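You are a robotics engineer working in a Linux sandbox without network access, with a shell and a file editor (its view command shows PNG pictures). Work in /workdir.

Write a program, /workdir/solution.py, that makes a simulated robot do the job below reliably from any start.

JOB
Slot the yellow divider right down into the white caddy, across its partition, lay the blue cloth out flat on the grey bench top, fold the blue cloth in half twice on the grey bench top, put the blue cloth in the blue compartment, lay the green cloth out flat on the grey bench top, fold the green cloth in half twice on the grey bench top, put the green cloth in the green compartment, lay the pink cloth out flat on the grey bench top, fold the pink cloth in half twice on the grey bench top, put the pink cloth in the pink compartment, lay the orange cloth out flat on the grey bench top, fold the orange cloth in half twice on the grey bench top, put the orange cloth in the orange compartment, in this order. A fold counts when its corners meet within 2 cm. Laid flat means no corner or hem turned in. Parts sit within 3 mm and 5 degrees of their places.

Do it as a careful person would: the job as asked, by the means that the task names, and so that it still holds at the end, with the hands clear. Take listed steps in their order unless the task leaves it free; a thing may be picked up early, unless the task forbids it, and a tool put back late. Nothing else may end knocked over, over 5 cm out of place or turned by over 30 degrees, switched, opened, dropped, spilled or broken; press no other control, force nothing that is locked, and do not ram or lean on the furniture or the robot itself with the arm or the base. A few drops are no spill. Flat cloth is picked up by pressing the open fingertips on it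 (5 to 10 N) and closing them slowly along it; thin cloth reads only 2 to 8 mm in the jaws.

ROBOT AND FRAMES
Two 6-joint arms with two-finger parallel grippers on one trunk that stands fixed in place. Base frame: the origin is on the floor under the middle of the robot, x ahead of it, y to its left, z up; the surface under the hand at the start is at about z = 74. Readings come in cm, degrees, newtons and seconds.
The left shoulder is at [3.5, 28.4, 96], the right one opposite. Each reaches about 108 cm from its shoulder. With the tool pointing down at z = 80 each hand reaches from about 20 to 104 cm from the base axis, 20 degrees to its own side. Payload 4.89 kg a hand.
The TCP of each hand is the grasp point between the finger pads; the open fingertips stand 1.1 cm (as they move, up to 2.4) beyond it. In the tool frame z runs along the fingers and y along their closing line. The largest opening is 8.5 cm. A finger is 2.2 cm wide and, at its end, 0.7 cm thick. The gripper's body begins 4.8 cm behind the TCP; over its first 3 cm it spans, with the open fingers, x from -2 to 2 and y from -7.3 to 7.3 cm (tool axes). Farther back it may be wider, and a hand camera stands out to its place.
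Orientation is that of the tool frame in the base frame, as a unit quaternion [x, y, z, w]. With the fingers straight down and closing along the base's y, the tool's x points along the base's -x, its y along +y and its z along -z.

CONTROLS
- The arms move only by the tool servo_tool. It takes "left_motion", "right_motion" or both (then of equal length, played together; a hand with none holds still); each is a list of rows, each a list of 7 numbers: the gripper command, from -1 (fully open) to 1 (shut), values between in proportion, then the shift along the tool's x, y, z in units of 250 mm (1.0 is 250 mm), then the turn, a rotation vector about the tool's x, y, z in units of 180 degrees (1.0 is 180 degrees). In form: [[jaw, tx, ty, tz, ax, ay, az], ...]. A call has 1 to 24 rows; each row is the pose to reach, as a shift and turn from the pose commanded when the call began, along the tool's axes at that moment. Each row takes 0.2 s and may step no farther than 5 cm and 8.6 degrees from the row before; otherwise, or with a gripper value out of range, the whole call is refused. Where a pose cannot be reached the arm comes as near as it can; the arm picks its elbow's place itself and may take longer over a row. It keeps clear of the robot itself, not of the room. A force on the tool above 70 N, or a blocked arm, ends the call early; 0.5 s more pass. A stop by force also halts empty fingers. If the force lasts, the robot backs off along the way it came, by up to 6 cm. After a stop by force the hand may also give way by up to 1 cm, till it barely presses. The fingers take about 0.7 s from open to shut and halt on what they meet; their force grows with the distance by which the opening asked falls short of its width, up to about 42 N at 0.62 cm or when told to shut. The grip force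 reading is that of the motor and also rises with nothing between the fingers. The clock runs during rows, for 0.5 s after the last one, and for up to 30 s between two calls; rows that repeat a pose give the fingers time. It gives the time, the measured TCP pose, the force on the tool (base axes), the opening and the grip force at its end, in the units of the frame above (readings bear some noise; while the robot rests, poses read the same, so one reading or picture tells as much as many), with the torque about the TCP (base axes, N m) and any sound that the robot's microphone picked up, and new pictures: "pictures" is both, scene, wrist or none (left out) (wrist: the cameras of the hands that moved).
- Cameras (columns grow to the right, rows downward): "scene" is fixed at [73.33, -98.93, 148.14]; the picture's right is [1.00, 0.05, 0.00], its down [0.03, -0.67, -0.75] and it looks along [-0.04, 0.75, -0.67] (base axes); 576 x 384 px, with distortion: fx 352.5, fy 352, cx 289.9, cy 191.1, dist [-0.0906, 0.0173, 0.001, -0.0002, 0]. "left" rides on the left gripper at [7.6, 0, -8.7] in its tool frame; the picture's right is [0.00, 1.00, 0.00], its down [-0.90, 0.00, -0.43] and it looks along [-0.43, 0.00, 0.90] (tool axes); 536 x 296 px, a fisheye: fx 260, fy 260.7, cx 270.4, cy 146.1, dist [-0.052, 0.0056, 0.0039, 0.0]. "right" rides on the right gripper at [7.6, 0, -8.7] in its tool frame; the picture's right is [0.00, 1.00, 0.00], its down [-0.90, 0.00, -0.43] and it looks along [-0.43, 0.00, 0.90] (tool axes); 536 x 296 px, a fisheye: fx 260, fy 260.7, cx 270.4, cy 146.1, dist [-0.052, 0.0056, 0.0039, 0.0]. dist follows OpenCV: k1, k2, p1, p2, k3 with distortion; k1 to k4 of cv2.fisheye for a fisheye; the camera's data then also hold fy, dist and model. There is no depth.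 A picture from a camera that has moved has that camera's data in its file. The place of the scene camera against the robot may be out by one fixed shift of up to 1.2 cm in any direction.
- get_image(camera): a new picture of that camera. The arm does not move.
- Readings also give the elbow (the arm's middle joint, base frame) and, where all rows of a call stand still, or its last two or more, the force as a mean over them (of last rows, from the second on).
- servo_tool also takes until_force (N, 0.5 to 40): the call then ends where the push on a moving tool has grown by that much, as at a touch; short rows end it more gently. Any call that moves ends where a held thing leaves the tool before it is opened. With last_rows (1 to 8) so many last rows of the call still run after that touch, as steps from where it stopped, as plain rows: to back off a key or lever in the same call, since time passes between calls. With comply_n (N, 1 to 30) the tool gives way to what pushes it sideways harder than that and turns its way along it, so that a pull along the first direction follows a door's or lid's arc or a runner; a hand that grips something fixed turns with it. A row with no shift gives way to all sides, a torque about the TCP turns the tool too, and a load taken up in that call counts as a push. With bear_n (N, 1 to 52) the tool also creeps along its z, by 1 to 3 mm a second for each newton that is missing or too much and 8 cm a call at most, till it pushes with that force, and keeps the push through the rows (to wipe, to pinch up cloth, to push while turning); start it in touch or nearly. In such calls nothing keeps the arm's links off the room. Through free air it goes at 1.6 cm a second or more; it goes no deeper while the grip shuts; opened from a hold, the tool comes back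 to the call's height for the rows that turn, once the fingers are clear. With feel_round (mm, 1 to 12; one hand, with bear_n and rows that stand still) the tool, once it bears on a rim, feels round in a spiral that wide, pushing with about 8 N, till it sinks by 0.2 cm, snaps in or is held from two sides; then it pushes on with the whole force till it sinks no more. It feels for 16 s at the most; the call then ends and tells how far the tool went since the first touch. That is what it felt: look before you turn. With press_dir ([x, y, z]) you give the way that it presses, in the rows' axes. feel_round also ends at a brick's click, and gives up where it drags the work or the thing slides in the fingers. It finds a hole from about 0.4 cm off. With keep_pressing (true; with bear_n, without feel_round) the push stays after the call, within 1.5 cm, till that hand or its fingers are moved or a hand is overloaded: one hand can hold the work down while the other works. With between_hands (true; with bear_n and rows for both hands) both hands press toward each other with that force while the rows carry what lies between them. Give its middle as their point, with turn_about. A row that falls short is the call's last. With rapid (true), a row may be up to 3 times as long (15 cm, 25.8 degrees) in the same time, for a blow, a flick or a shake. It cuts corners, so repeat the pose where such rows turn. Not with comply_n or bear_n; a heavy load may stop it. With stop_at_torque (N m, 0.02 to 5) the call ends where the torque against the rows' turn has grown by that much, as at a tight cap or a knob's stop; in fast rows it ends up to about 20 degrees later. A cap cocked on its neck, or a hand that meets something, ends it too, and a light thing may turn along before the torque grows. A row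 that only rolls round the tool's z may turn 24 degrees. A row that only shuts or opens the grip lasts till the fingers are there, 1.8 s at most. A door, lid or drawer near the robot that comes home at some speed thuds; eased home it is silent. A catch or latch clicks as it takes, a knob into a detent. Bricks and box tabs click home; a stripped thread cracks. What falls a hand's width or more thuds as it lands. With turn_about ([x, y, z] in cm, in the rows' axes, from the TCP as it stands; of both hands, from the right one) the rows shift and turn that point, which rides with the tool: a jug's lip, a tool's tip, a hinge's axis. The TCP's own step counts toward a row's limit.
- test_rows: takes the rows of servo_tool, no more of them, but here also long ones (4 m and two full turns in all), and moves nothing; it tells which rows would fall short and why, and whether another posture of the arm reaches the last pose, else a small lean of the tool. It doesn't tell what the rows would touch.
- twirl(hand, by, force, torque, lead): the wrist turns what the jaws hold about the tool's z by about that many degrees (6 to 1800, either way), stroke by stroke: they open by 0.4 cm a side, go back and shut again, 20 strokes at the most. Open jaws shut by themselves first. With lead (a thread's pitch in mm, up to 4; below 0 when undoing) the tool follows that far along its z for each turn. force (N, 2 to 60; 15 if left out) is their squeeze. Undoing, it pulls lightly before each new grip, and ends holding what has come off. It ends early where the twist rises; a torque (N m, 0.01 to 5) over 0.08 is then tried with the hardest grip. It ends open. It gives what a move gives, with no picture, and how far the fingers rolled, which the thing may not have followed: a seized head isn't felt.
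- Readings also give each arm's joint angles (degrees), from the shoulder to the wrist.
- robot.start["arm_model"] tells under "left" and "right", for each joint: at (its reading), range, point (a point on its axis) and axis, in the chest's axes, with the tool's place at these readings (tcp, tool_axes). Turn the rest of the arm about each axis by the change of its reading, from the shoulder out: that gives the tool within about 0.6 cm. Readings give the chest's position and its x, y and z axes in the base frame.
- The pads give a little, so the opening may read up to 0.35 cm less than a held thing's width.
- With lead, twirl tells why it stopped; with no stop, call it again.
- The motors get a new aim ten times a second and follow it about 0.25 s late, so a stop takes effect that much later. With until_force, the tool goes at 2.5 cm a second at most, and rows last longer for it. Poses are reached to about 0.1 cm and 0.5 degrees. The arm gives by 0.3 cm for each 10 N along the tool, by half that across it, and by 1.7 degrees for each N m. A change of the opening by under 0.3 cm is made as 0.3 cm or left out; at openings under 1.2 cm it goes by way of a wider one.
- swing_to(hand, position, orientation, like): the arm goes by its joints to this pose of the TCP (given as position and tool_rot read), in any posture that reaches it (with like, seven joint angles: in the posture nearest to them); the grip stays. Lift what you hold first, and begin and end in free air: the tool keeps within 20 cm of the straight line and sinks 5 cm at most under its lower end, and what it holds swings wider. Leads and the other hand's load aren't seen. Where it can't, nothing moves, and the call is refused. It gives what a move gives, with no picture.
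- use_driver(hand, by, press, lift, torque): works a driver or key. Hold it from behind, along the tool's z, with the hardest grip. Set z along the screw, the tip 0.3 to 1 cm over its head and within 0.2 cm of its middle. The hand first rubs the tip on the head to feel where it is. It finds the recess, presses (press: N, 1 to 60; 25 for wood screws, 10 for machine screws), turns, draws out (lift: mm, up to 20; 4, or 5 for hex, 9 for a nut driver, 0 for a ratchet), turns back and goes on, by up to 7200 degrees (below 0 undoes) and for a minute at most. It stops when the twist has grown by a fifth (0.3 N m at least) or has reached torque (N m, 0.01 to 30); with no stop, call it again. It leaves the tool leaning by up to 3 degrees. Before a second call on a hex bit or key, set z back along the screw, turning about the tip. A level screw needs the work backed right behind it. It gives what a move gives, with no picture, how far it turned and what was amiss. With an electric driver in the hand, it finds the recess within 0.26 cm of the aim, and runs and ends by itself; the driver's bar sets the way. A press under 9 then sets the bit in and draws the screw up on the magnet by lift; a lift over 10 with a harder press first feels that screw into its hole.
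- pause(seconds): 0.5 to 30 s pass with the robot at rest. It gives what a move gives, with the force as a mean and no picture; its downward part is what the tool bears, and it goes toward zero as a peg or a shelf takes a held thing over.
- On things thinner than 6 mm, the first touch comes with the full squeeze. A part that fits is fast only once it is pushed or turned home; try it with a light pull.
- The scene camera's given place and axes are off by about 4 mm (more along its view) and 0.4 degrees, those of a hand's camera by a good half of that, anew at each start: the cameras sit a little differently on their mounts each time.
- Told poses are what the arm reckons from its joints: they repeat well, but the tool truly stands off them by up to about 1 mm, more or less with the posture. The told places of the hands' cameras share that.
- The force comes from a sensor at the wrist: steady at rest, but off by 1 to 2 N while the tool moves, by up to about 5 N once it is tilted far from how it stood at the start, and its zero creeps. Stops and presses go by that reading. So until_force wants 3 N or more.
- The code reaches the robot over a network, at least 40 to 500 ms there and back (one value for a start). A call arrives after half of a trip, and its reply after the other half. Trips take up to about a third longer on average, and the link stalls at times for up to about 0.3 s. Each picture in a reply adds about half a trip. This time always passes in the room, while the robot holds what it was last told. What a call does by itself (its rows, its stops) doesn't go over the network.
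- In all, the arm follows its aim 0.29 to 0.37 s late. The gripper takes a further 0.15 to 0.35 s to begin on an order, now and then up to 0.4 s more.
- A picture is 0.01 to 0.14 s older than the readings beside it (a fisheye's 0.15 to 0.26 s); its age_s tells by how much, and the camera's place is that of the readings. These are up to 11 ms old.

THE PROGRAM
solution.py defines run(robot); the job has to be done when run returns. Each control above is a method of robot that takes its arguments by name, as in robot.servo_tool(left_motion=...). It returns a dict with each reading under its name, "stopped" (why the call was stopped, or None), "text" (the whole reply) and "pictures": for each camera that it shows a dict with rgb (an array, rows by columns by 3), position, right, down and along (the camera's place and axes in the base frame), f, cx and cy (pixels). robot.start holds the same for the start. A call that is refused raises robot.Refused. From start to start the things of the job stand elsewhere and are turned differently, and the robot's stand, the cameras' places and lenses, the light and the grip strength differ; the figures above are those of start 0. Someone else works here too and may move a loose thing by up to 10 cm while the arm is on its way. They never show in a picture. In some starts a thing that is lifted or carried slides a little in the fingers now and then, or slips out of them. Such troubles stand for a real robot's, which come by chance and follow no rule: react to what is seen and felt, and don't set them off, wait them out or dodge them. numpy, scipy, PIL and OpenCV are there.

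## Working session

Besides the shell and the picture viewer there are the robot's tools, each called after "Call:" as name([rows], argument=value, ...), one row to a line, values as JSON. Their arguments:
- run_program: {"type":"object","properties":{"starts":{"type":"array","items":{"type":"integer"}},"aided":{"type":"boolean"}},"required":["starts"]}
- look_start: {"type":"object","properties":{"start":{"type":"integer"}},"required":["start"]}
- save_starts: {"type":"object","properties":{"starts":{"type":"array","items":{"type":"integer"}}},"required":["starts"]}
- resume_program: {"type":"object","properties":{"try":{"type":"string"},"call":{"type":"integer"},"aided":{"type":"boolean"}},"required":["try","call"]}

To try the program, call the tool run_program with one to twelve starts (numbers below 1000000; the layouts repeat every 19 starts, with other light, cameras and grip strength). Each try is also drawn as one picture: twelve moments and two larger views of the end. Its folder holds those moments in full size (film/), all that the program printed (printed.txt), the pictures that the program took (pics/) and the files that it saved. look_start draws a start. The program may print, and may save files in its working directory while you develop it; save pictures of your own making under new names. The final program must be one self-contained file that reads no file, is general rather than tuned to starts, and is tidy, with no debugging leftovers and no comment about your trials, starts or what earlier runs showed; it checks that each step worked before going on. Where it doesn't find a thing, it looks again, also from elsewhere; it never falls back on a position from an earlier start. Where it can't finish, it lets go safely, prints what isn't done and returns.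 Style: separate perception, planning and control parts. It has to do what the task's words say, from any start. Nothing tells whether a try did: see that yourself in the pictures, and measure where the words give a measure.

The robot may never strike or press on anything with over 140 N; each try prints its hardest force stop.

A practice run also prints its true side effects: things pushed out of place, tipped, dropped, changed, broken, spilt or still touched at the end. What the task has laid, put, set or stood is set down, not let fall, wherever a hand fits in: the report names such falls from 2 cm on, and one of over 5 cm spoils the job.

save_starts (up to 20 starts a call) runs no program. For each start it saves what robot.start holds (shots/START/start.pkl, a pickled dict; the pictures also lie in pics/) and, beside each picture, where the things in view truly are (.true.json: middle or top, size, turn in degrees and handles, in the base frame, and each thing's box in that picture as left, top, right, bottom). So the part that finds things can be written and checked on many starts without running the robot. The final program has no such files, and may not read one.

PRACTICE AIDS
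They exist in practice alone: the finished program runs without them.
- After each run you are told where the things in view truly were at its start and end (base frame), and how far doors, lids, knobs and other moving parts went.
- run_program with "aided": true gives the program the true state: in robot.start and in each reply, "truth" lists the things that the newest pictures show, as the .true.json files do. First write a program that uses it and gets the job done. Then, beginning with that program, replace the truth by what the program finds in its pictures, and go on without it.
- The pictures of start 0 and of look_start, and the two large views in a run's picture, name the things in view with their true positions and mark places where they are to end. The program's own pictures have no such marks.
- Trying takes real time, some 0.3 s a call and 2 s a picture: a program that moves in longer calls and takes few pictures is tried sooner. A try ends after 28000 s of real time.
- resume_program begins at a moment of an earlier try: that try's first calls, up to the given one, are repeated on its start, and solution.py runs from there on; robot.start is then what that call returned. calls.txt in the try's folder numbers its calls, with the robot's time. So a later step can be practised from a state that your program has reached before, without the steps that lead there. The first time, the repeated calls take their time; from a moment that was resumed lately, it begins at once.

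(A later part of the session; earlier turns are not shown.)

```bash
cd /workdir && ls && wc -l src/*.py
```

```text
__pycache__
build.sh
col.py
ed.py
lib.py
mock.py
mont.py
peek.py
pics
runs
sheet.py
shots
solution.py
src
start0
t1.py
t2.py
t3.py
t4.py
t5.py
t6.py
t7.py
tv.py
v
    84 src/base0.py
    35 src/dev.py
    35 src/dev2.py
   119 src/e.py
    20 src/e1.py
    14 src/e10.py
    13 src/e11.py
    12 src/e12.py
    30 src/e2.py
    25 src/e3.py
    33 src/e4.py
    39 src/e5.py
    77 src/e6.py
    27 src/e7.py
    36 src/e8.py
    37 src/e9.py
    82 src/ex.py
    25 src/geo.py
    83 src/p0_head.py
   281 src/p1_percep.py
   174 src/p2_cloth.py
   170 src/p3_plan.py
   257 src/p4_clothplan.py
   124 src/p5_control.py
   108 src/p6_hands.py
   170 src/p7_job.py
  2110 total
```

```bash
cd /workdir && cat src/p0_head.py src/p1_percep.py
```

```text
"""Slots the divider into the caddy, then lays out, folds and puts away four cloths.

Parts: geometry, perception, planning, control and the job itself. Units: cm, degrees, newtons.
"""
import itertools
from dataclasses import dataclass, replace

import cv2
import numpy as np
from scipy import ndimage
from scipy.optimize import least_squares
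from scipy.spatial.transform import Rotation

HANDS = ("left", "right")
SIDE = {"left": 1.0, "right": -1.0}
OTHER = {"left": "right", "right": "left"}
CLOTHS = ("blue", "green", "pink", "orange")

NOMINAL_BENCH_Z = 74.0
FULL_OPENING = 8.5
FINGERTIP = 2.4  # how far the shut fingertips stand beyond the TCP

# The caddy in its own frame, whose x runs along the divider's slot.
CADDY_SIDE, CADDY_HEIGHT, CADDY_FLOOR = 34.0, 4.0, 0.45
LABEL_SIDE = 13.0
LABELS = {"blue": (-8.4, 8.4), "green": (-8.4, -8.4), "pink": (8.4, 8.4), "orange": (8.4, -8.4)}
DIVIDER_SIZE = np.array([33.0, 0.4, 5.2])
CLOTH_SIDE = 25.5


class Trouble(Exception):
    """A step did not go as planned."""


# ======================================================================================
# Geometry
# ======================================================================================

def turn(axis, degrees):
    return Rotation.from_euler(axis, degrees, degrees=True).as_matrix()


def norm(v):
    return np.linalg.norm(v, axis=-1)


def unit(v):
    v = np.asarray(v, float)
    return v / (norm(v)[..., None] + 1e-12)


def heading(v):
    return float(np.degrees(np.arctan2(v[1], v[0])))


def direction(degrees):
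    return np.array([np.cos(np.radians(degrees)), np.sin(np.radians(degrees))])


def leftward(v):
    return np.stack([-v[..., 1], v[..., 0]], -1)


def cross(a, b):
    return a[..., 0] * b[..., 1] - a[..., 1] * b[..., 0]


def wrap(angle, period=360.0, about=0.0):
    return (angle - about + period / 2) % period - period / 2 + about


def at_height(xy, z):
    xy = np.asarray(xy, float)[..., :2]
    return np.concatenate([xy, np.full(xy.shape[:-1] + (1,), z)], -1)


def rectangle(centre, yaw, length, width):
    """The corners of a rectangle, anticlockwise."""
    u = direction(yaw)
    signs = np.array([[1, 1], [-1, 1], [-1, -1], [1, -1]]) / 2
    return np.asarray(centre)[:2] + (signs * [length, width]) @ np.array([u, leftward(u)])


# ======================================================================================
# Perception
# ======================================================================================

# Hue, hue tolerance, least saturation and least brightness of each colour, with the bench balanced to white.
COLOURS = {"blue": (222, 17, 0.3, 0.42), "green": (135, 35, 0.17, 0.17), "pink": (336, 22, 0.17, 0.25),
           "orange": (17, 13, 0.33, 0.3), "yellow": (43, 11, 0.38, 0.17)}


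class View:
    """One picture together with the model of its camera."""

    def __init__(self, picture, tint, mount_error=None):
        self.data = picture
        self.place(np.zeros(6) if mount_error is None else mount_error)
        rgb = picture["rgb"].astype(np.float32) / np.float32(tint)
        hsv = cv2.cvtColor(cv2.GaussianBlur(rgb, (0, 0), 1.0), cv2.COLOR_RGB2HSV)
        grey = hsv[..., 2][hsv[..., 1] < 0.12]
        self.rgb = rgb / np.float32(max(np.percentile(grey, 90), 40.0) if grey.size else 180.0)

    @staticmethod
    def tint_of(picture):
        """The camera's colour cast, taken from the bright colourless surfaces."""
        rgb = cv2.GaussianBlur(picture["rgb"].astype(np.float32), (0, 0), 1.5).reshape(-1, 3)
        pale = rgb[(np.ptp(rgb, axis=1) < 0.28 * rgb.max(1)) & (rgb.max(1) < 250)]
        bright = pale[pale.sum(1) >= np.percentile(pale.sum(1), 80)]
        return np.median(bright / bright.mean(1, keepdims=True), axis=0)

    def place(self, mount_error):
        """Sets the camera's pose: the told one, shifted and turned in the camera's own axes."""
        axes = np.array([self.data[key] for key in ("right", "down", "along")], float)
        self.position = np.asarray(self.data["position"], float) + mount_error[:3] @ axes
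        self.axes = Rotation.from_rotvec(mount_error[3:], degrees=True).as_matrix() @ axes

    def project(self, points):
        d = self.data
        k = d["dist"]
        q = (np.asarray(points, float) - self.position) @ self.axes.T
        radius = np.hypot(q[..., 0], q[..., 1]) + 1e-9
        angle = np.arctan2(radius, q[..., 2])
        if d["model"] == "fisheye":
            bent = angle * np.polyval([k[3], k[2], k[1], k[0], 1], angle ** 2)
        else:
            plain = np.tan(np.minimum(angle, 1.2))
            bent = plain * np.polyval([k[4], k[1], k[0], 1], plain ** 2)
        return q[..., :2] * (bent / radius)[..., None] * [d["f"], d["fy"]] + [d["cx"], d["cy"]]

    def sees(self, pixels, margin=2):
        rows, columns = self.rgb.shape[:2]
        inside = np.all((pixels >= margin) & (pixels <= [columns - 1 - margin, rows - 1 - margin]), -1)
        if self.data["model"] == "fisheye":
            inside &= norm(pixels - [self.data["cx"], self.data["cy"]]) < columns / 2 - 8
        return inside

    def behind_fingers(self, pixels):
        """Which pixels of a hand's camera the wide open fingers cover."""
        u, v = np.moveaxis((pixels - [self.data["cx"], self.data["cy"]]) / self.data["f"], -1, 0)
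        covered = (v > 0.5) | (v > 0.13) & (abs(u) > 0.28) & (abs(u) < 0.25 + 1.8 * v)
        return covered & (self.data["model"] == "fisheye")

    def sample(self, pixels):
        pixels = pixels.astype(np.float32)
        return cv2.remap(self.rgb, pixels[..., 0], pixels[..., 1], cv2.INTER_LINEAR)

    def share_of(self, colour, points):
        """How many of the points that are in view show a colour."""
        pixels = self.project(points)
        pixels = pixels[self.sees(pixels)]
        return has_colour(cv2.cvtColor(self.sample(pixels[None]), cv2.COLOR_RGB2HSV), colour).mean() if len(pixels) else 0


def has_colour(hsv, colour):
    hue, tolerance, saturation, brightness = COLOURS[colour]
    return (abs(wrap(hsv[..., 0] - hue)) < tolerance) & (hsv[..., 1] > saturation) & (hsv[..., 2] > brightness)


class TopView:
    """A picture redrawn on a level plane; the first index runs along x, the second along y."""

    def __init__(self, view, z, centre, half, cell):
        self.cell = cell
        self.origin = np.asarray(centre, float)[:2] - half
        steps = np.arange(int(round(2 * half / cell)) + 1) * cell
        self.xy = self.origin + np.stack(np.meshgrid(steps, steps, indexing="ij"), -1)
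        pixels = view.project(at_height(self.xy, z))
        self.seen = view.sees(pixels) & ~view.behind_fingers(pixels)
        self.rgb = cv2.GaussianBlur(view.sample(pixels), (0, 0), 0.8) * view.sees(pixels)[..., None]
        self.hsv = cv2.cvtColor(self.rgb, cv2.COLOR_RGB2HSV)

    def mask(self, colour):
        return has_colour(self.hsv, colour)

    def read(self, layer, points):
        index = np.moveaxis((np.asarray(points) - self.origin) / self.cell, -1, 0)
        return ndimage.map_coordinates(layer.astype(np.float32), index, order=1)

    def filled(self, polygon):
        points = np.round((polygon - self.origin) / self.cell).astype(np.int32)[:, ::-1]
        return cv2.fillPoly(np.zeros(self.seen.shape, np.uint8), [points.copy()], 1) > 0

    def outlines(self, mask, least_area):
        """The outlines of a mask's patches in the base frame: anticlockwise, the largest first."""
        contours, _ = cv2.findContours(mask.astype(np.uint8), cv2.RETR_EXTERNAL, cv2.CHAIN_APPROX_NONE)
        found = [self.origin + c[:, 0, ::-1] * self.cell for c in contours
                 if cv2.contourArea(c) * self.cell ** 2 >= least_area]
        return sorted((p if area(p) > 0 else p[::-1] for p in found), key=area, reverse=True)


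def area(polygon):
    return float(cross(polygon, np.roll(polygon, -1, 0)).sum() / 2)


def centroid(polygon):
    following = np.roll(polygon, -1, 0)
    return ((polygon + following) * cross(polygon, following)[:, None]).sum(0) / (6 * area(polygon))


def bounding_box(points):
    """Middle, yaw of the long side, length and width of the smallest rectangle round the points."""
    centre, (a, b), yaw = cv2.minAreaRect(np.asarray(points, np.float32))
    return np.array(centre), (yaw if a >= b else yaw + 90), max(a, b), min(a, b)


def depth_inside(polygon, point):
    return cv2.pointPolygonTest(np.asarray(polygon, np.float32), (float(point[0]), float(point[1])), True)


# ---- the caddy and the divider ---------------------------------------------------------

@dataclass
class Placed:
    """Where a rigid thing is: its reference point, its turn about the vertical and how far its x axis dips."""
    position: np.ndarray
    yaw: float
    dip: float = 0.0

    def to_base(self, points):
        return self.position + np.asarray(points, float) @ turn("ZY", [self.yaw, self.dip]).T

    def to_own(self, points):
        return (np.asarray(points, float) - self.position) @ turn("ZY", [self.yaw, self.dip])


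def spot_caddy(view, bench_z):
    """Finds the caddy roughly from the pattern of its labels; the position is that of its floor."""
    top = TopView(view, bench_z + CADDY_FLOOR, (65, 0), 90, 0.4)
    patches = []
    for colour in LABELS:
        for outline in top.outlines(top.mask(colour), 70):
            middle, _, length, width = bounding_box(outline)
            if 10 < length < 15 and width > 8:
                patches.append((colour, middle))
    for count in (4, 3):
        for chosen in itertools.combinations(patches, count):
            if len({colour for colour, _ in chosen}) < count:
                continue
            model = np.array([LABELS[colour] for colour, _ in chosen])
            seen = np.array([middle for _, middle in chosen])
            a, b = model - model.mean(0), seen - seen.mean(0)
            yaw = heading([(a * b).sum(), cross(a, b).sum()])
            offsets = seen - model @ turn("z", yaw)[:2, :2].T
            if norm(offsets - offsets.mean(0)).max() < 2.0:
                return Placed(at_height(offsets.mean(0), bench_z + CADDY_FLOOR), yaw)
    return None


def find_edges(view, points, outward, colour, reach, by_colour):
    """Looks across the expected rim of a coloured thing for the place where it borders on grey.

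    Gives which of the points have such an edge, the edges' pixels and their normals in the picture.
    """
    pixels = view.project(points)
    steps = np.arange(-reach - 4, reach + 4.01, 0.25)
    along = np.array([-1.0, 0.0, 1.0])[:, None, None, None] * leftward(outward)[:, None]
    grid = pixels[:, None] + steps[:, None] * outward[:, None] + along
    rgb = np.mean([view.sample(g) for g in grid], axis=0)
    hsv = cv2.cvtColor(rgb, cv2.COLOR_RGB2HSV)
    coloured = has_colour(hsv, colour)
    grey = (hsv[..., 1] < 0.2) & (hsv[..., 2] > 0.35)
    signal = rgb[..., 1] - rgb[..., 2] if by_colour else -rgb[..., 1]
    found, edges = [], []
    for i in np.flatnonzero(view.sees(grid[1]).all(1)):
        ends = 16 + np.flatnonzero(coloured[i, 16:-17] & ~coloured[i, 17:-16])
        if len(ends) == 0:
            continue
        k = ends[-1]
        if coloured[i, k - 15:k - 3].all() and grey[i, k + 10:k + 16].all():
            inner, outer = signal[i, k - 15:k - 9].mean(), signal[i, k + 10:k + 16].mean()
            if inner - outer > 0.08:
                covered = (signal[i, k - 9:k + 10] - outer) / (inner - outer)
                found.append(i)
                edges.append(pixels[i] + (steps[k - 9] + 0.25 * (covered.sum() - 0.5)) * outward[i])
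    return np.array(found, int), np.reshape(edges, (-1, 2)), outward[found]


def rim_edges(view, placed, rim, colour, reach, by_colour=False):
    """Edge measurements along a closed rim that is given by its corners in a thing's own frame."""
    points, tangents = [], []
    for a, b in zip(rim, np.roll(rim, -1, 0)):
        for t in np.arange(0.7, norm(b - a) - 0.6, 0.5):
            points.append(a + t * unit(b - a))
            tangents.append(unit(b - a))
    points = np.array(points)
    pixels = view.project(placed.to_base(points))
    outward = leftward(unit(view.project(placed.to_base(points + 0.1 * np.array(tangents))) - pixels))
    outward *= -np.sign(area(view.project(placed.to_base(rim))))
    found, edges, normals = find_edges(view, placed.to_base(points), outward, colour, reach, by_colour)
    return view, points[found], edges, normals


def fit_edges(measure, placed, leeway, reaches, least, calibrated=()):
    """Fits a thing's pose to edges that are measured ever closer to where they are expected.

    'leeway' tells how far each of the pose's numbers may be out. The error of the camera's mount is fitted too
    for the views in 'calibrated'. Gives the pose and that error.
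    """
    first = np.r_[placed.position, placed.yaw, placed.dip, 0.0, np.zeros(6 if calibrated else 0)]
    leeway = np.r_[leeway, 1.0, [0.3] * (len(first) - 6)]

    def misfit(x):
        for view in calibrated:
            view.place(x[6:])
        pixels = np.concatenate([((view.project(Placed(x[:3], *x[3:5]).to_base(points)) - edges) * normals).sum(1)
                                 for view, points, edges, normals in measurements]) + x[5]
        return np.r_[np.arcsinh(2 * pixels) / 2, 0.3 * (x - first) / leeway]

    best = first
    for reach in reaches:
        measurements = measure(Placed(best[:3], *best[3:5]), reach)
        if sum(len(measurement[1]) for measurement in measurements) < least:
            raise Trouble("a thing is not where it was expected")
        best = least_squares(misfit, best).x
    if np.percentile(abs(misfit(best)), 85) > 0.9:
        raise Trouble("the pictures of a thing disagree")
    return Placed(best[:3], *best[3:5]), best[6:]


def measure_caddy(views, caddy, calibrate=False, height_leeway=0.001):
    """Fits the labels' edges. Gives the caddy's pose and, if asked, the camera's error on its mount."""
    def measure(placed, reach):
        return [rim_edges(view, placed, at_height(rectangle(middle, 0, LABEL_SIDE, LABEL_SIDE), 0), colour, reach)
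                for view in views for colour, middle in LABELS.items()]

    return fit_edges(measure, caddy, [50, 50, height_leeway, 50, 0.001], (14, 5, 2), 40 * len(views),
                     views if calibrate else ())


BOX_CORNERS = np.array(list(itertools.product((-0.5, 0.5), repeat=3)))


def spot_divider(view, top_z):
    """Finds the upright divider roughly; the position is that of its middle."""
    top = TopView(view, top_z, view.position, 70, 0.15)
    yellow = cv2.morphologyEx(top.mask("yellow").astype(np.uint8), cv2.MORPH_OPEN, np.ones((3, 3), np.uint8))
    for outline in top.outlines(yellow, 8):
        middle, yaw, length, width = bounding_box(outline)
        away = leftward(direction(yaw))
        away *= np.sign(away @ (middle - view.position[:2]))
        crest = outline[(outline - middle) @ away > width / 2 - 0.8]
        span = (crest - middle) @ direction(yaw)
        if abs(np.ptp(span) - DIVIDER_SIZE[0]) < 2.5:
            middle = middle + away * (width - DIVIDER_SIZE[1]) / 2 + direction(yaw) * (span.max() + span.min()) / 2
            return Placed(at_height(middle, top_z - DIVIDER_SIZE[2] / 2), yaw)
    return None


def measure_divider(views, divider, leeway=(5, 5, 1, 10, 0.001), reaches=(8, 3)):
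    """Fits the divider's silhouette."""
    corners = BOX_CORNERS * DIVIDER_SIZE

    def measure(placed, reach):
        measurements = []
        for view in views:
            rays = (placed.to_base(corners) - view.position) @ view.axes.T
            hull = cv2.convexHull(np.float32(rays[:, :2] / rays[:, 2:]), returnPoints=False)[:, 0]
            measurements.append(rim_edges(view, placed, corners[hull], "yellow", reach, by_colour=True))
        return measurements

    return fit_edges(measure, divider, leeway, reaches, 30)[0]
```

```bash
cd /workdir && cat src/p2_cloth.py src/p3_plan.py
```

```text
# ---- the cloths and the room on the bench ----------------------------------------------

@dataclass
class Corner:
    """A corner of a cloth's outline."""
    tip: np.ndarray
    ahead: np.ndarray  # the way its side runs, anticlockwise round the cloth
    behind: np.ndarray  # the way its other side runs
    straight: tuple  # how far each of these two sides runs straight
    place: float  # how far along the outline it lies
    promise: float  # how much it looks like one of the cloth's own four corners, lying flat
    pointed: float  # 1 for a right or sharp angle, less for a blunt one


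class Cloth:
    """A cloth's outline as seen from above."""

    STEP = 0.2

    def __init__(self, outline, top):
        self.top = top
        outline = ndimage.gaussian_filter1d(outline, 1.5, axis=0, mode="wrap")
        run = np.r_[0, np.cumsum(norm(np.roll(outline, -1, 0) - outline))]
        self.perimeter = run[-1]
        places = np.arange(0, self.perimeter, self.STEP)
        self.outline = np.stack([np.interp(places, run[:-1], c, period=self.perimeter) for c in outline.T], -1)
        self.area = area(self.outline)
        self.opened = self.area / CLOTH_SIDE ** 2
        self.middle = centroid(self.outline)
        outward = -leftward(unit(np.roll(self.outline, -2, 0) - np.roll(self.outline, 2, 0)))
        self.whole = bool(top.read(top.seen, self.outline + 0.5 * outward).min() > 0.5)
        beside, beyond = (top.read(top.hsv[..., 2], self.outline + gap * outward) for gap in (0.7, 2.0))
        self.shadow = np.clip(1 - beside / (beyond + 1e-6), 0, 0.3)

    def stretch_of(self, index, start, end):
        """The indices of the outline between two distances from one of its points."""
        return (index + np.round(np.linspace(start, end, int(abs(end - start) / self.STEP) + 1) / self.STEP)
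                ).astype(int) % len(self.outline)

    def corners(self):
        reach = int(1.6 / self.STEP)
        ahead = np.roll(self.outline, -reach, 0) - self.outline
        before = self.outline - np.roll(self.outline, reach, 0)
        bend = np.degrees(np.arctan2(cross(before, ahead), (before * ahead).sum(1)))
        peaks = (bend > 30) & (bend == ndimage.maximum_filter1d(bend, 2 * reach + 1, mode="wrap"))
        return [self.corner_at(index) for index in np.flatnonzero(peaks)]

    def corner_at(self, index):
        lines, straight, roughness = [], [], 0.0
        for sense in (1, -1):
            near = self.outline[self.stretch_of(index, 0.8 * sense, 3.8 * sense)]
            point, way = fit_line(near)
            lines.append((point, way))
            roughness = max(roughness, cross(way, near - point).std())
            far = self.outline[self.stretch_of(index, 0.8 * sense, CLOTH_SIDE * sense)] - point
            astray = abs(cross(way, far)) > 0.25 + 0.08 * (far @ way)
            straight.append(0.8 + self.STEP * np.argmax(np.r_[astray, True]))
        (_, ahead), (_, behind) = lines
        angle = np.degrees(np.arctan2(cross(ahead, behind), ahead @ behind)) % 360
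        tip = crossing(*lines) if 60 < angle < 135 else self.outline[index]
        blunt = norm(tip - self.outline[index])
        shadow = self.shadow[self.stretch_of(index, -4, 4)].mean()
        doubt = (((angle - 90) / 14) ** 2 + (roughness / 0.11) ** 2 + (max(blunt - 0.4, 0) / 0.7) ** 2
                 + (max(shadow - 0.01, 0) / 0.04) ** 2 + (3 / min(straight)) ** 2)
        return Corner(tip if blunt < 1.2 else self.outline[index], ahead, behind, tuple(straight),
                      index * self.STEP, float(1 / (1 + doubt / 3) ** 2), float(np.clip((145 - angle) / 45, 0, 1)))

    def frame(self):
        """The corners, anticlockwise, of the four straight sides that fit the outline best."""
        box = rectangle(*bounding_box(self.outline))
        sides = []
        for a, b in zip(box, np.roll(box, -1, 0)):
            point, way = a, unit(b - a)
            share = (self.outline - a) @ way / norm(b - a)
            for tolerance in (1.2, 0.5, 0.3):
                near = (abs(cross(way, self.outline - point)) < tolerance) & (abs(share - 0.5) < 0.4)
                if near.sum() * self.STEP > 0.3 * norm(b - a):
                    point, way = fit_line(self.outline[near][np.argsort(share[near])])
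            sides.append((point, way))
        return np.array([crossing(sides[k - 1], sides[k]) for k in range(4)])

    def dents(self, frame):
        """Points along a frame, and how far the cloth falls short of each."""
        shares = np.linspace(0, 1, 12, endpoint=False)[:, None]
        points = np.vstack([a + shares * (b - a) for a, b in zip(frame, np.roll(frame, -1, 0))])
        return points, np.array([-depth_inside(self.outline, point) for point in points])

    def misfit(self, length, width):
        """How far the outline is from a rectangle of this size: the worst side's length and the deepest dent."""
        frame = self.frame()
        sides = norm(np.roll(frame, -1, 0) - frame)
        return float(abs(sides - [length, width] * 2).max()), float(abs(self.dents(frame)[1]).max())

    def tucks(self):
        """Where a hem or a corner may be turned in: groups of (place on the outline, way outward, depth)."""
        frame = self.frame()
        groups = []
        for k in range(4):
            a, b, c, d = np.roll(frame, -k, 0)
            way, outward = unit(b - a), -leftward(unit(b - a))
            short = CLOTH_SIDE - 0.3 - (norm(c - b) + norm(d - a)) / 2
            aims = [(a + 3.2 * way, outward, short), (b - 3.2 * way, outward, short), ((a + b) / 2, outward, 0)]
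            groups.append([self.tuck(*aim) for aim in aims])
        groups.append([self.tuck(corner, unit(corner - frame.mean(0)), 0) for corner in frame])
        return [[tuck for tuck in group if 1.0 < tuck[2] < 8] for group in groups]

    def tuck(self, point, outward, short):
        dent = next((by for by in np.arange(0, 12, 0.2) if depth_inside(self.outline, point - by * outward) > 0), 12)
        return point - dent * outward, outward, dent + np.clip(short, 0, 3) * (short > 1.0)


def fit_line(points):
    """A point on the line through the points, and the way that they run along it."""
    middle = points.mean(0)
    way = np.linalg.svd(points - middle, full_matrices=False)[2][0]
    return middle, way if way @ (points[-1] - points[0]) >= 0 else -way


def crossing(first, second):
    (p, u), (q, v) = first, second
    return p + u * cross(q - p, v) / cross(u, v)


def find_cloth(view, colour, z, near, ignore=None):
    """The cloth of a colour near a place, or None. What lies in the polygon 'ignore' is left out."""
    top = TopView(view, z, near, 30, 0.12)
    wanted = ~top.filled(ignore) if ignore is not None else True
    core = top.mask(colour) & wanted
    rough = top.outlines(core, 25)
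    if not rough:
        return None
    patch = top.filled(rough[0])
    hue, saturation = COLOURS[colour][0], np.median(top.hsv[..., 1][patch & core])
    mask = (abs(wrap(top.hsv[..., 0] - hue)) < COLOURS[colour][1] + 4) & (top.hsv[..., 1] > 0.5 * saturation)
    mask &= ndimage.binary_dilation(patch, iterations=12) & wanted
    return Cloth(top.outlines(ndimage.binary_closing(mask | patch & ndimage.binary_erosion(patch, iterations=4),
                                                     iterations=2), 0)[0], top)


class BenchMap:
    """What covers the bench, kept up to date from the pictures."""

    CENTRE, HALF, CELL = (65.0, 0.0), 70, 0.5
    BLOCKED, BARE = -2, -1

    def __init__(self):
        steps = np.arange(int(2 * self.HALF / self.CELL) + 1) * self.CELL - self.HALF
        self.xy = self.CENTRE + np.stack(np.meshgrid(steps, steps, indexing="ij"), -1)
        self.cover = np.full(self.xy.shape[:2], self.BLOCKED)

    def update(self, view, bench_z, caddy_outline):
        top = TopView(view, bench_z, self.CENTRE, self.HALF, self.CELL)
        seen = top.seen & (norm(self.xy - view.position[:2]) < view.position[2] - bench_z)
        cover = np.where((top.hsv[..., 1] < 0.14) & (top.hsv[..., 2] > 0.64), self.BARE, self.BLOCKED)
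        for index, colour in enumerate(CLOTHS):
            cloth = ndimage.binary_opening(top.mask(colour), iterations=2)
            cover[ndimage.binary_fill_holes(ndimage.binary_dilation(cloth, iterations=2))] = index
        cover[top.filled(caddy_outline)] = self.BLOCKED
        self.cover[seen] = cover[seen]

    def place_of(self, colour):
        patches, count = ndimage.label(self.cover == CLOTHS.index(colour))
        sizes = np.bincount(patches.ravel())[1:] * self.CELL ** 2
        return self.xy[patches == 1 + np.argmax(sizes)].mean(0) if count and sizes.max() > 30 else None

    def forget(self, colour):
        self.cover[self.cover == CLOTHS.index(colour)] = self.BARE

    def hindrance(self, colour):
        """How much each cell is in this cloth's way: other cloths less so than hard things and the bench's end."""
        other_cloth = (self.cover >= 0) & (self.cover != CLOTHS.index(colour))
        return np.float32(other_cloth + 2.0 * ndimage.binary_opening(self.cover == self.BLOCKED, iterations=2))


# ======================================================================================
# Planning
# ======================================================================================

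CAMERA_IN_TOOL = np.array([7.6, 0.0, -8.7])
FINGERTIP_HALF_SIZE = np.array([1.1, 0.7])
FINGER_RISE = 1.3  # how far the fingertips draw back as they open


@dataclass(frozen=True)
class Pose:
    """A pose of a hand. At yaw 0 and lean 0 the fingers point down and close along the base's y;
    a positive lean swings them away from the hand's camera."""
    position: np.ndarray
    yaw: float = 0.0
    lean: float = 0.0
    opening: float = FULL_OPENING
    roll: float = 0.0

    @property
    def axes(self):
        return turn("ZYX", [self.yaw, -self.lean, self.roll]) @ np.diag([-1.0, 1.0, -1.0])

    @property
    def xy(self):
        return self.position[:2]

    @property
    def tips(self):
        return self.position + (FINGERTIP - FINGER_RISE * (self.opening / FULL_OPENING) ** 2) * self.axes[:, 2]

    def but(self, **changes):
        return replace(self, **changes)

    def at(self, xy=None, z=None):
        return self.but(position=at_height(self.xy if xy is None else xy, self.position[2] if z is None else z))

    def raised(self, by):
        return self.at(z=self.position[2] + by)

    def toward(self, other, share):
        return Pose(*(a + share * (b - a) for a, b in zip(vars(self).values(), vars(other).values())))


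def touching(xy, z, yaw, opening=0.0, tilt=(0.0, 0.0)):
    """The pose that has the fingertips over a place and their lowest edge at a height.

    'tilt' points the way that the wrist leans; its length is the angle.
    """
    pose = Pose(at_height(xy, z), yaw, -direction(yaw) @ tilt, opening, -leftward(direction(yaw)) @ tilt)
    edge = abs(pose.axes[2, :2]) @ (FINGERTIP_HALF_SIZE + [0, opening / 2])
    return pose.but(position=2 * pose.position - pose.tips).raised(edge)


def viewpoint(xy, z, yaw=0.0, lean=-14.0):
    """The pose that puts the hand's camera over a place, which then shows clear of the fingers."""
    pose = Pose(at_height(xy, z), yaw, lean)
    return pose.but(position=pose.position - pose.axes @ CAMERA_IN_TOOL)


class Reach:
    """A simple model of the two arms: what they reach and how near they come to each other."""

    def __init__(self, start):
        self.bench_z = NOMINAL_BENCH_Z
        self.base = {}
        for hand in HANDS:
            model = start["arm_model"][hand]
            joints = np.array(model["point"]) + start["chest position"]
            tcp = np.array(model["tcp"]) + start["chest position"]
            sideways = np.array(model["axis"][1])
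            in_plane = joints - np.outer(joints @ sideways, sideways)
            self.base[hand] = joints[0]
            self.length = norm(in_plane[3] - in_plane[1]) + norm(in_plane[4] - in_plane[3])
            self.offset = abs((joints[5] - joints[0]) @ sideways)
            self.hand_length = abs((joints[5] - tcp) @ model["axis"][6])
            self.wrist_length = abs((joints[6] - joints[5]) @ model["axis"][5])

    def wrist(self, pose):
        return pose.position - self.hand_length * pose.axes[:, 2]

    def bearing(self, hand, xy):
        """The heading of the arm's plane; the hand can turn nearly half a turn either way from it."""
        ray = np.asarray(xy)[:2] - self.base[hand][:2]
        return heading(ray) + SIDE[hand] * np.degrees(np.arcsin(min(1.0, self.offset / norm(ray))))

    def spare(self, hand, pose):
        """How much of the arm's length is left over in this pose."""
        ray = self.wrist(pose) - self.base[hand]
        forward = np.sqrt(max(norm(ray[:2]) ** 2 - self.offset ** 2, 0.0)) - self.wrist_length
        return self.length - np.hypot(forward, ray[2])

    def reaches(self, hand, pose):
        wrist = self.wrist(pose)
        return (wrist[0] > self.base[hand][0] + 15 and self.spare(hand, pose) > 2.5
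                and abs(pose.yaw - self.bearing(hand, wrist)) < 165)

    def allows(self, *stages):
        return all(all(self.reaches(*item) for item in poses.items()) and self.gap(self.with_rests(poses)) > 1.5
                   for poses in stages)

    def passes(self, first, last):
        """Whether the arms keep clear of each other on the straight way between two pairs of poses."""
        least = min(1.5, self.gap(first) - 0.3)
        return all(self.gap({hand: first[hand].toward(last[hand], share) for hand in HANDS}) > least
                   for share in np.linspace(0.1, 1, 10))

    def drawn_in(self, hand, pose):
        """The pose, moved toward the arm's base as far as it takes to reach it with ease."""
        for _ in range(60):
            if self.spare(hand, pose) > 4:
                break
            pose = pose.at(pose.xy + unit(self.base[hand][:2] - pose.xy))
        return pose

    def balls(self, hand, pose):
        """Middles and radii of balls that cover the hand, its camera, the wrist and the forearm."""
        wrist = self.wrist(pose)
        forward = at_height(direction(self.bearing(hand, wrist)), 0)
        outward = SIDE[hand] * at_height(leftward(forward), 0)
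        bend = wrist - self.wrist_length * forward
        spread = 2.0 + pose.opening / 3
        in_tool = [(0, pose.opening / 2, 0), (0, -pose.opening / 2, 0), (0, spread, -6), (0, -spread, -6),
                   CAMERA_IN_TOOL, (0, 0, -12), (0, 0, -18)]
        on_arm = [wrist, (wrist + bend) / 2, bend, bend + 6 * outward]
        on_arm += [bend + self.offset * outward - back * forward for back in (0, 8, 16)]
        middles = np.vstack([pose.position + np.array(in_tool) @ pose.axes.T, on_arm])
        return middles, np.array([2.0, 2.0, 2.8, 2.8, 3.2, 4.8, 4.8] + [5.0] * len(on_arm))

    def gap(self, poses):
        """The least distance between the two arms."""
        (a, radii_a), (b, radii_b) = (self.balls(hand, poses[hand]) for hand in HANDS)
        return float((norm(a[:, None] - b) - radii_a[:, None] - radii_b).min())

    def rest(self, hand, yaw=0.0):
        """A pose out of the way of the other hand and of its camera."""
        return Pose(at_height(self.base[hand][:2] + [40.0, SIDE[hand] * 8.0], self.bench_z + 30),
                    float(np.clip(yaw, -120, 120)))

    def with_rests(self, poses, now=None):
        return {hand: poses.get(hand) or self.rest(hand, now[hand].yaw if now else 0.0) for hand in HANDS}

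    def route(self, now, goals):
        """The stages that take the hands to goals, over the things on the bench and round each other."""
        goals = self.with_rests(goals, now)
        clear = self.bench_z + FINGERTIP + 7
        first, last = ({hand: pose.at(z=max(pose.position[2], clear)) for hand, pose in poses.items()}
                       for poses in (now, goals))
        ways = [[]] + [[{**first, hand: last[hand]}] for hand in HANDS]
        for hand in HANDS:
            aside = self.rest(hand, first[hand].yaw)
            ways.append([{**first, hand: aside}, {**last, hand: aside}])
        apart = [self.with_rests({}, poses) for poses in (first, last)]
        via = next((via for via in ways if all(map(self.passes, [first] + via, via + [last]))), apart)
        stages = [first]
        for stage in (*via, last):
            midway = {hand: stages[-1][hand].toward(stage[hand], 0.5) for hand in HANDS}
            if min(self.spare(*item) for item in midway.items()) < 2.5:
                stages.append({hand: self.drawn_in(hand, pose) for hand, pose in midway.items()})
            stages.append(stage)
        return stages + [goals]

    def lookout(self, hand, xy, z, yaw):
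        """The pose, turned as little as may be from a yaw, from which a hand looks down on a place."""
        wished = [viewpoint(xy, z, angle) for angle in range(-120, 121, 30)]
        options = [(self.drawn_in(hand, pose), pose) for pose in wished]
        return min(((norm(pose.xy - wish.xy) + abs(pose.yaw - yaw) / 30, pose) for pose, wish in options
                    if self.allows({hand: pose})), key=lambda option: option[0], default=(np.inf, None))
```

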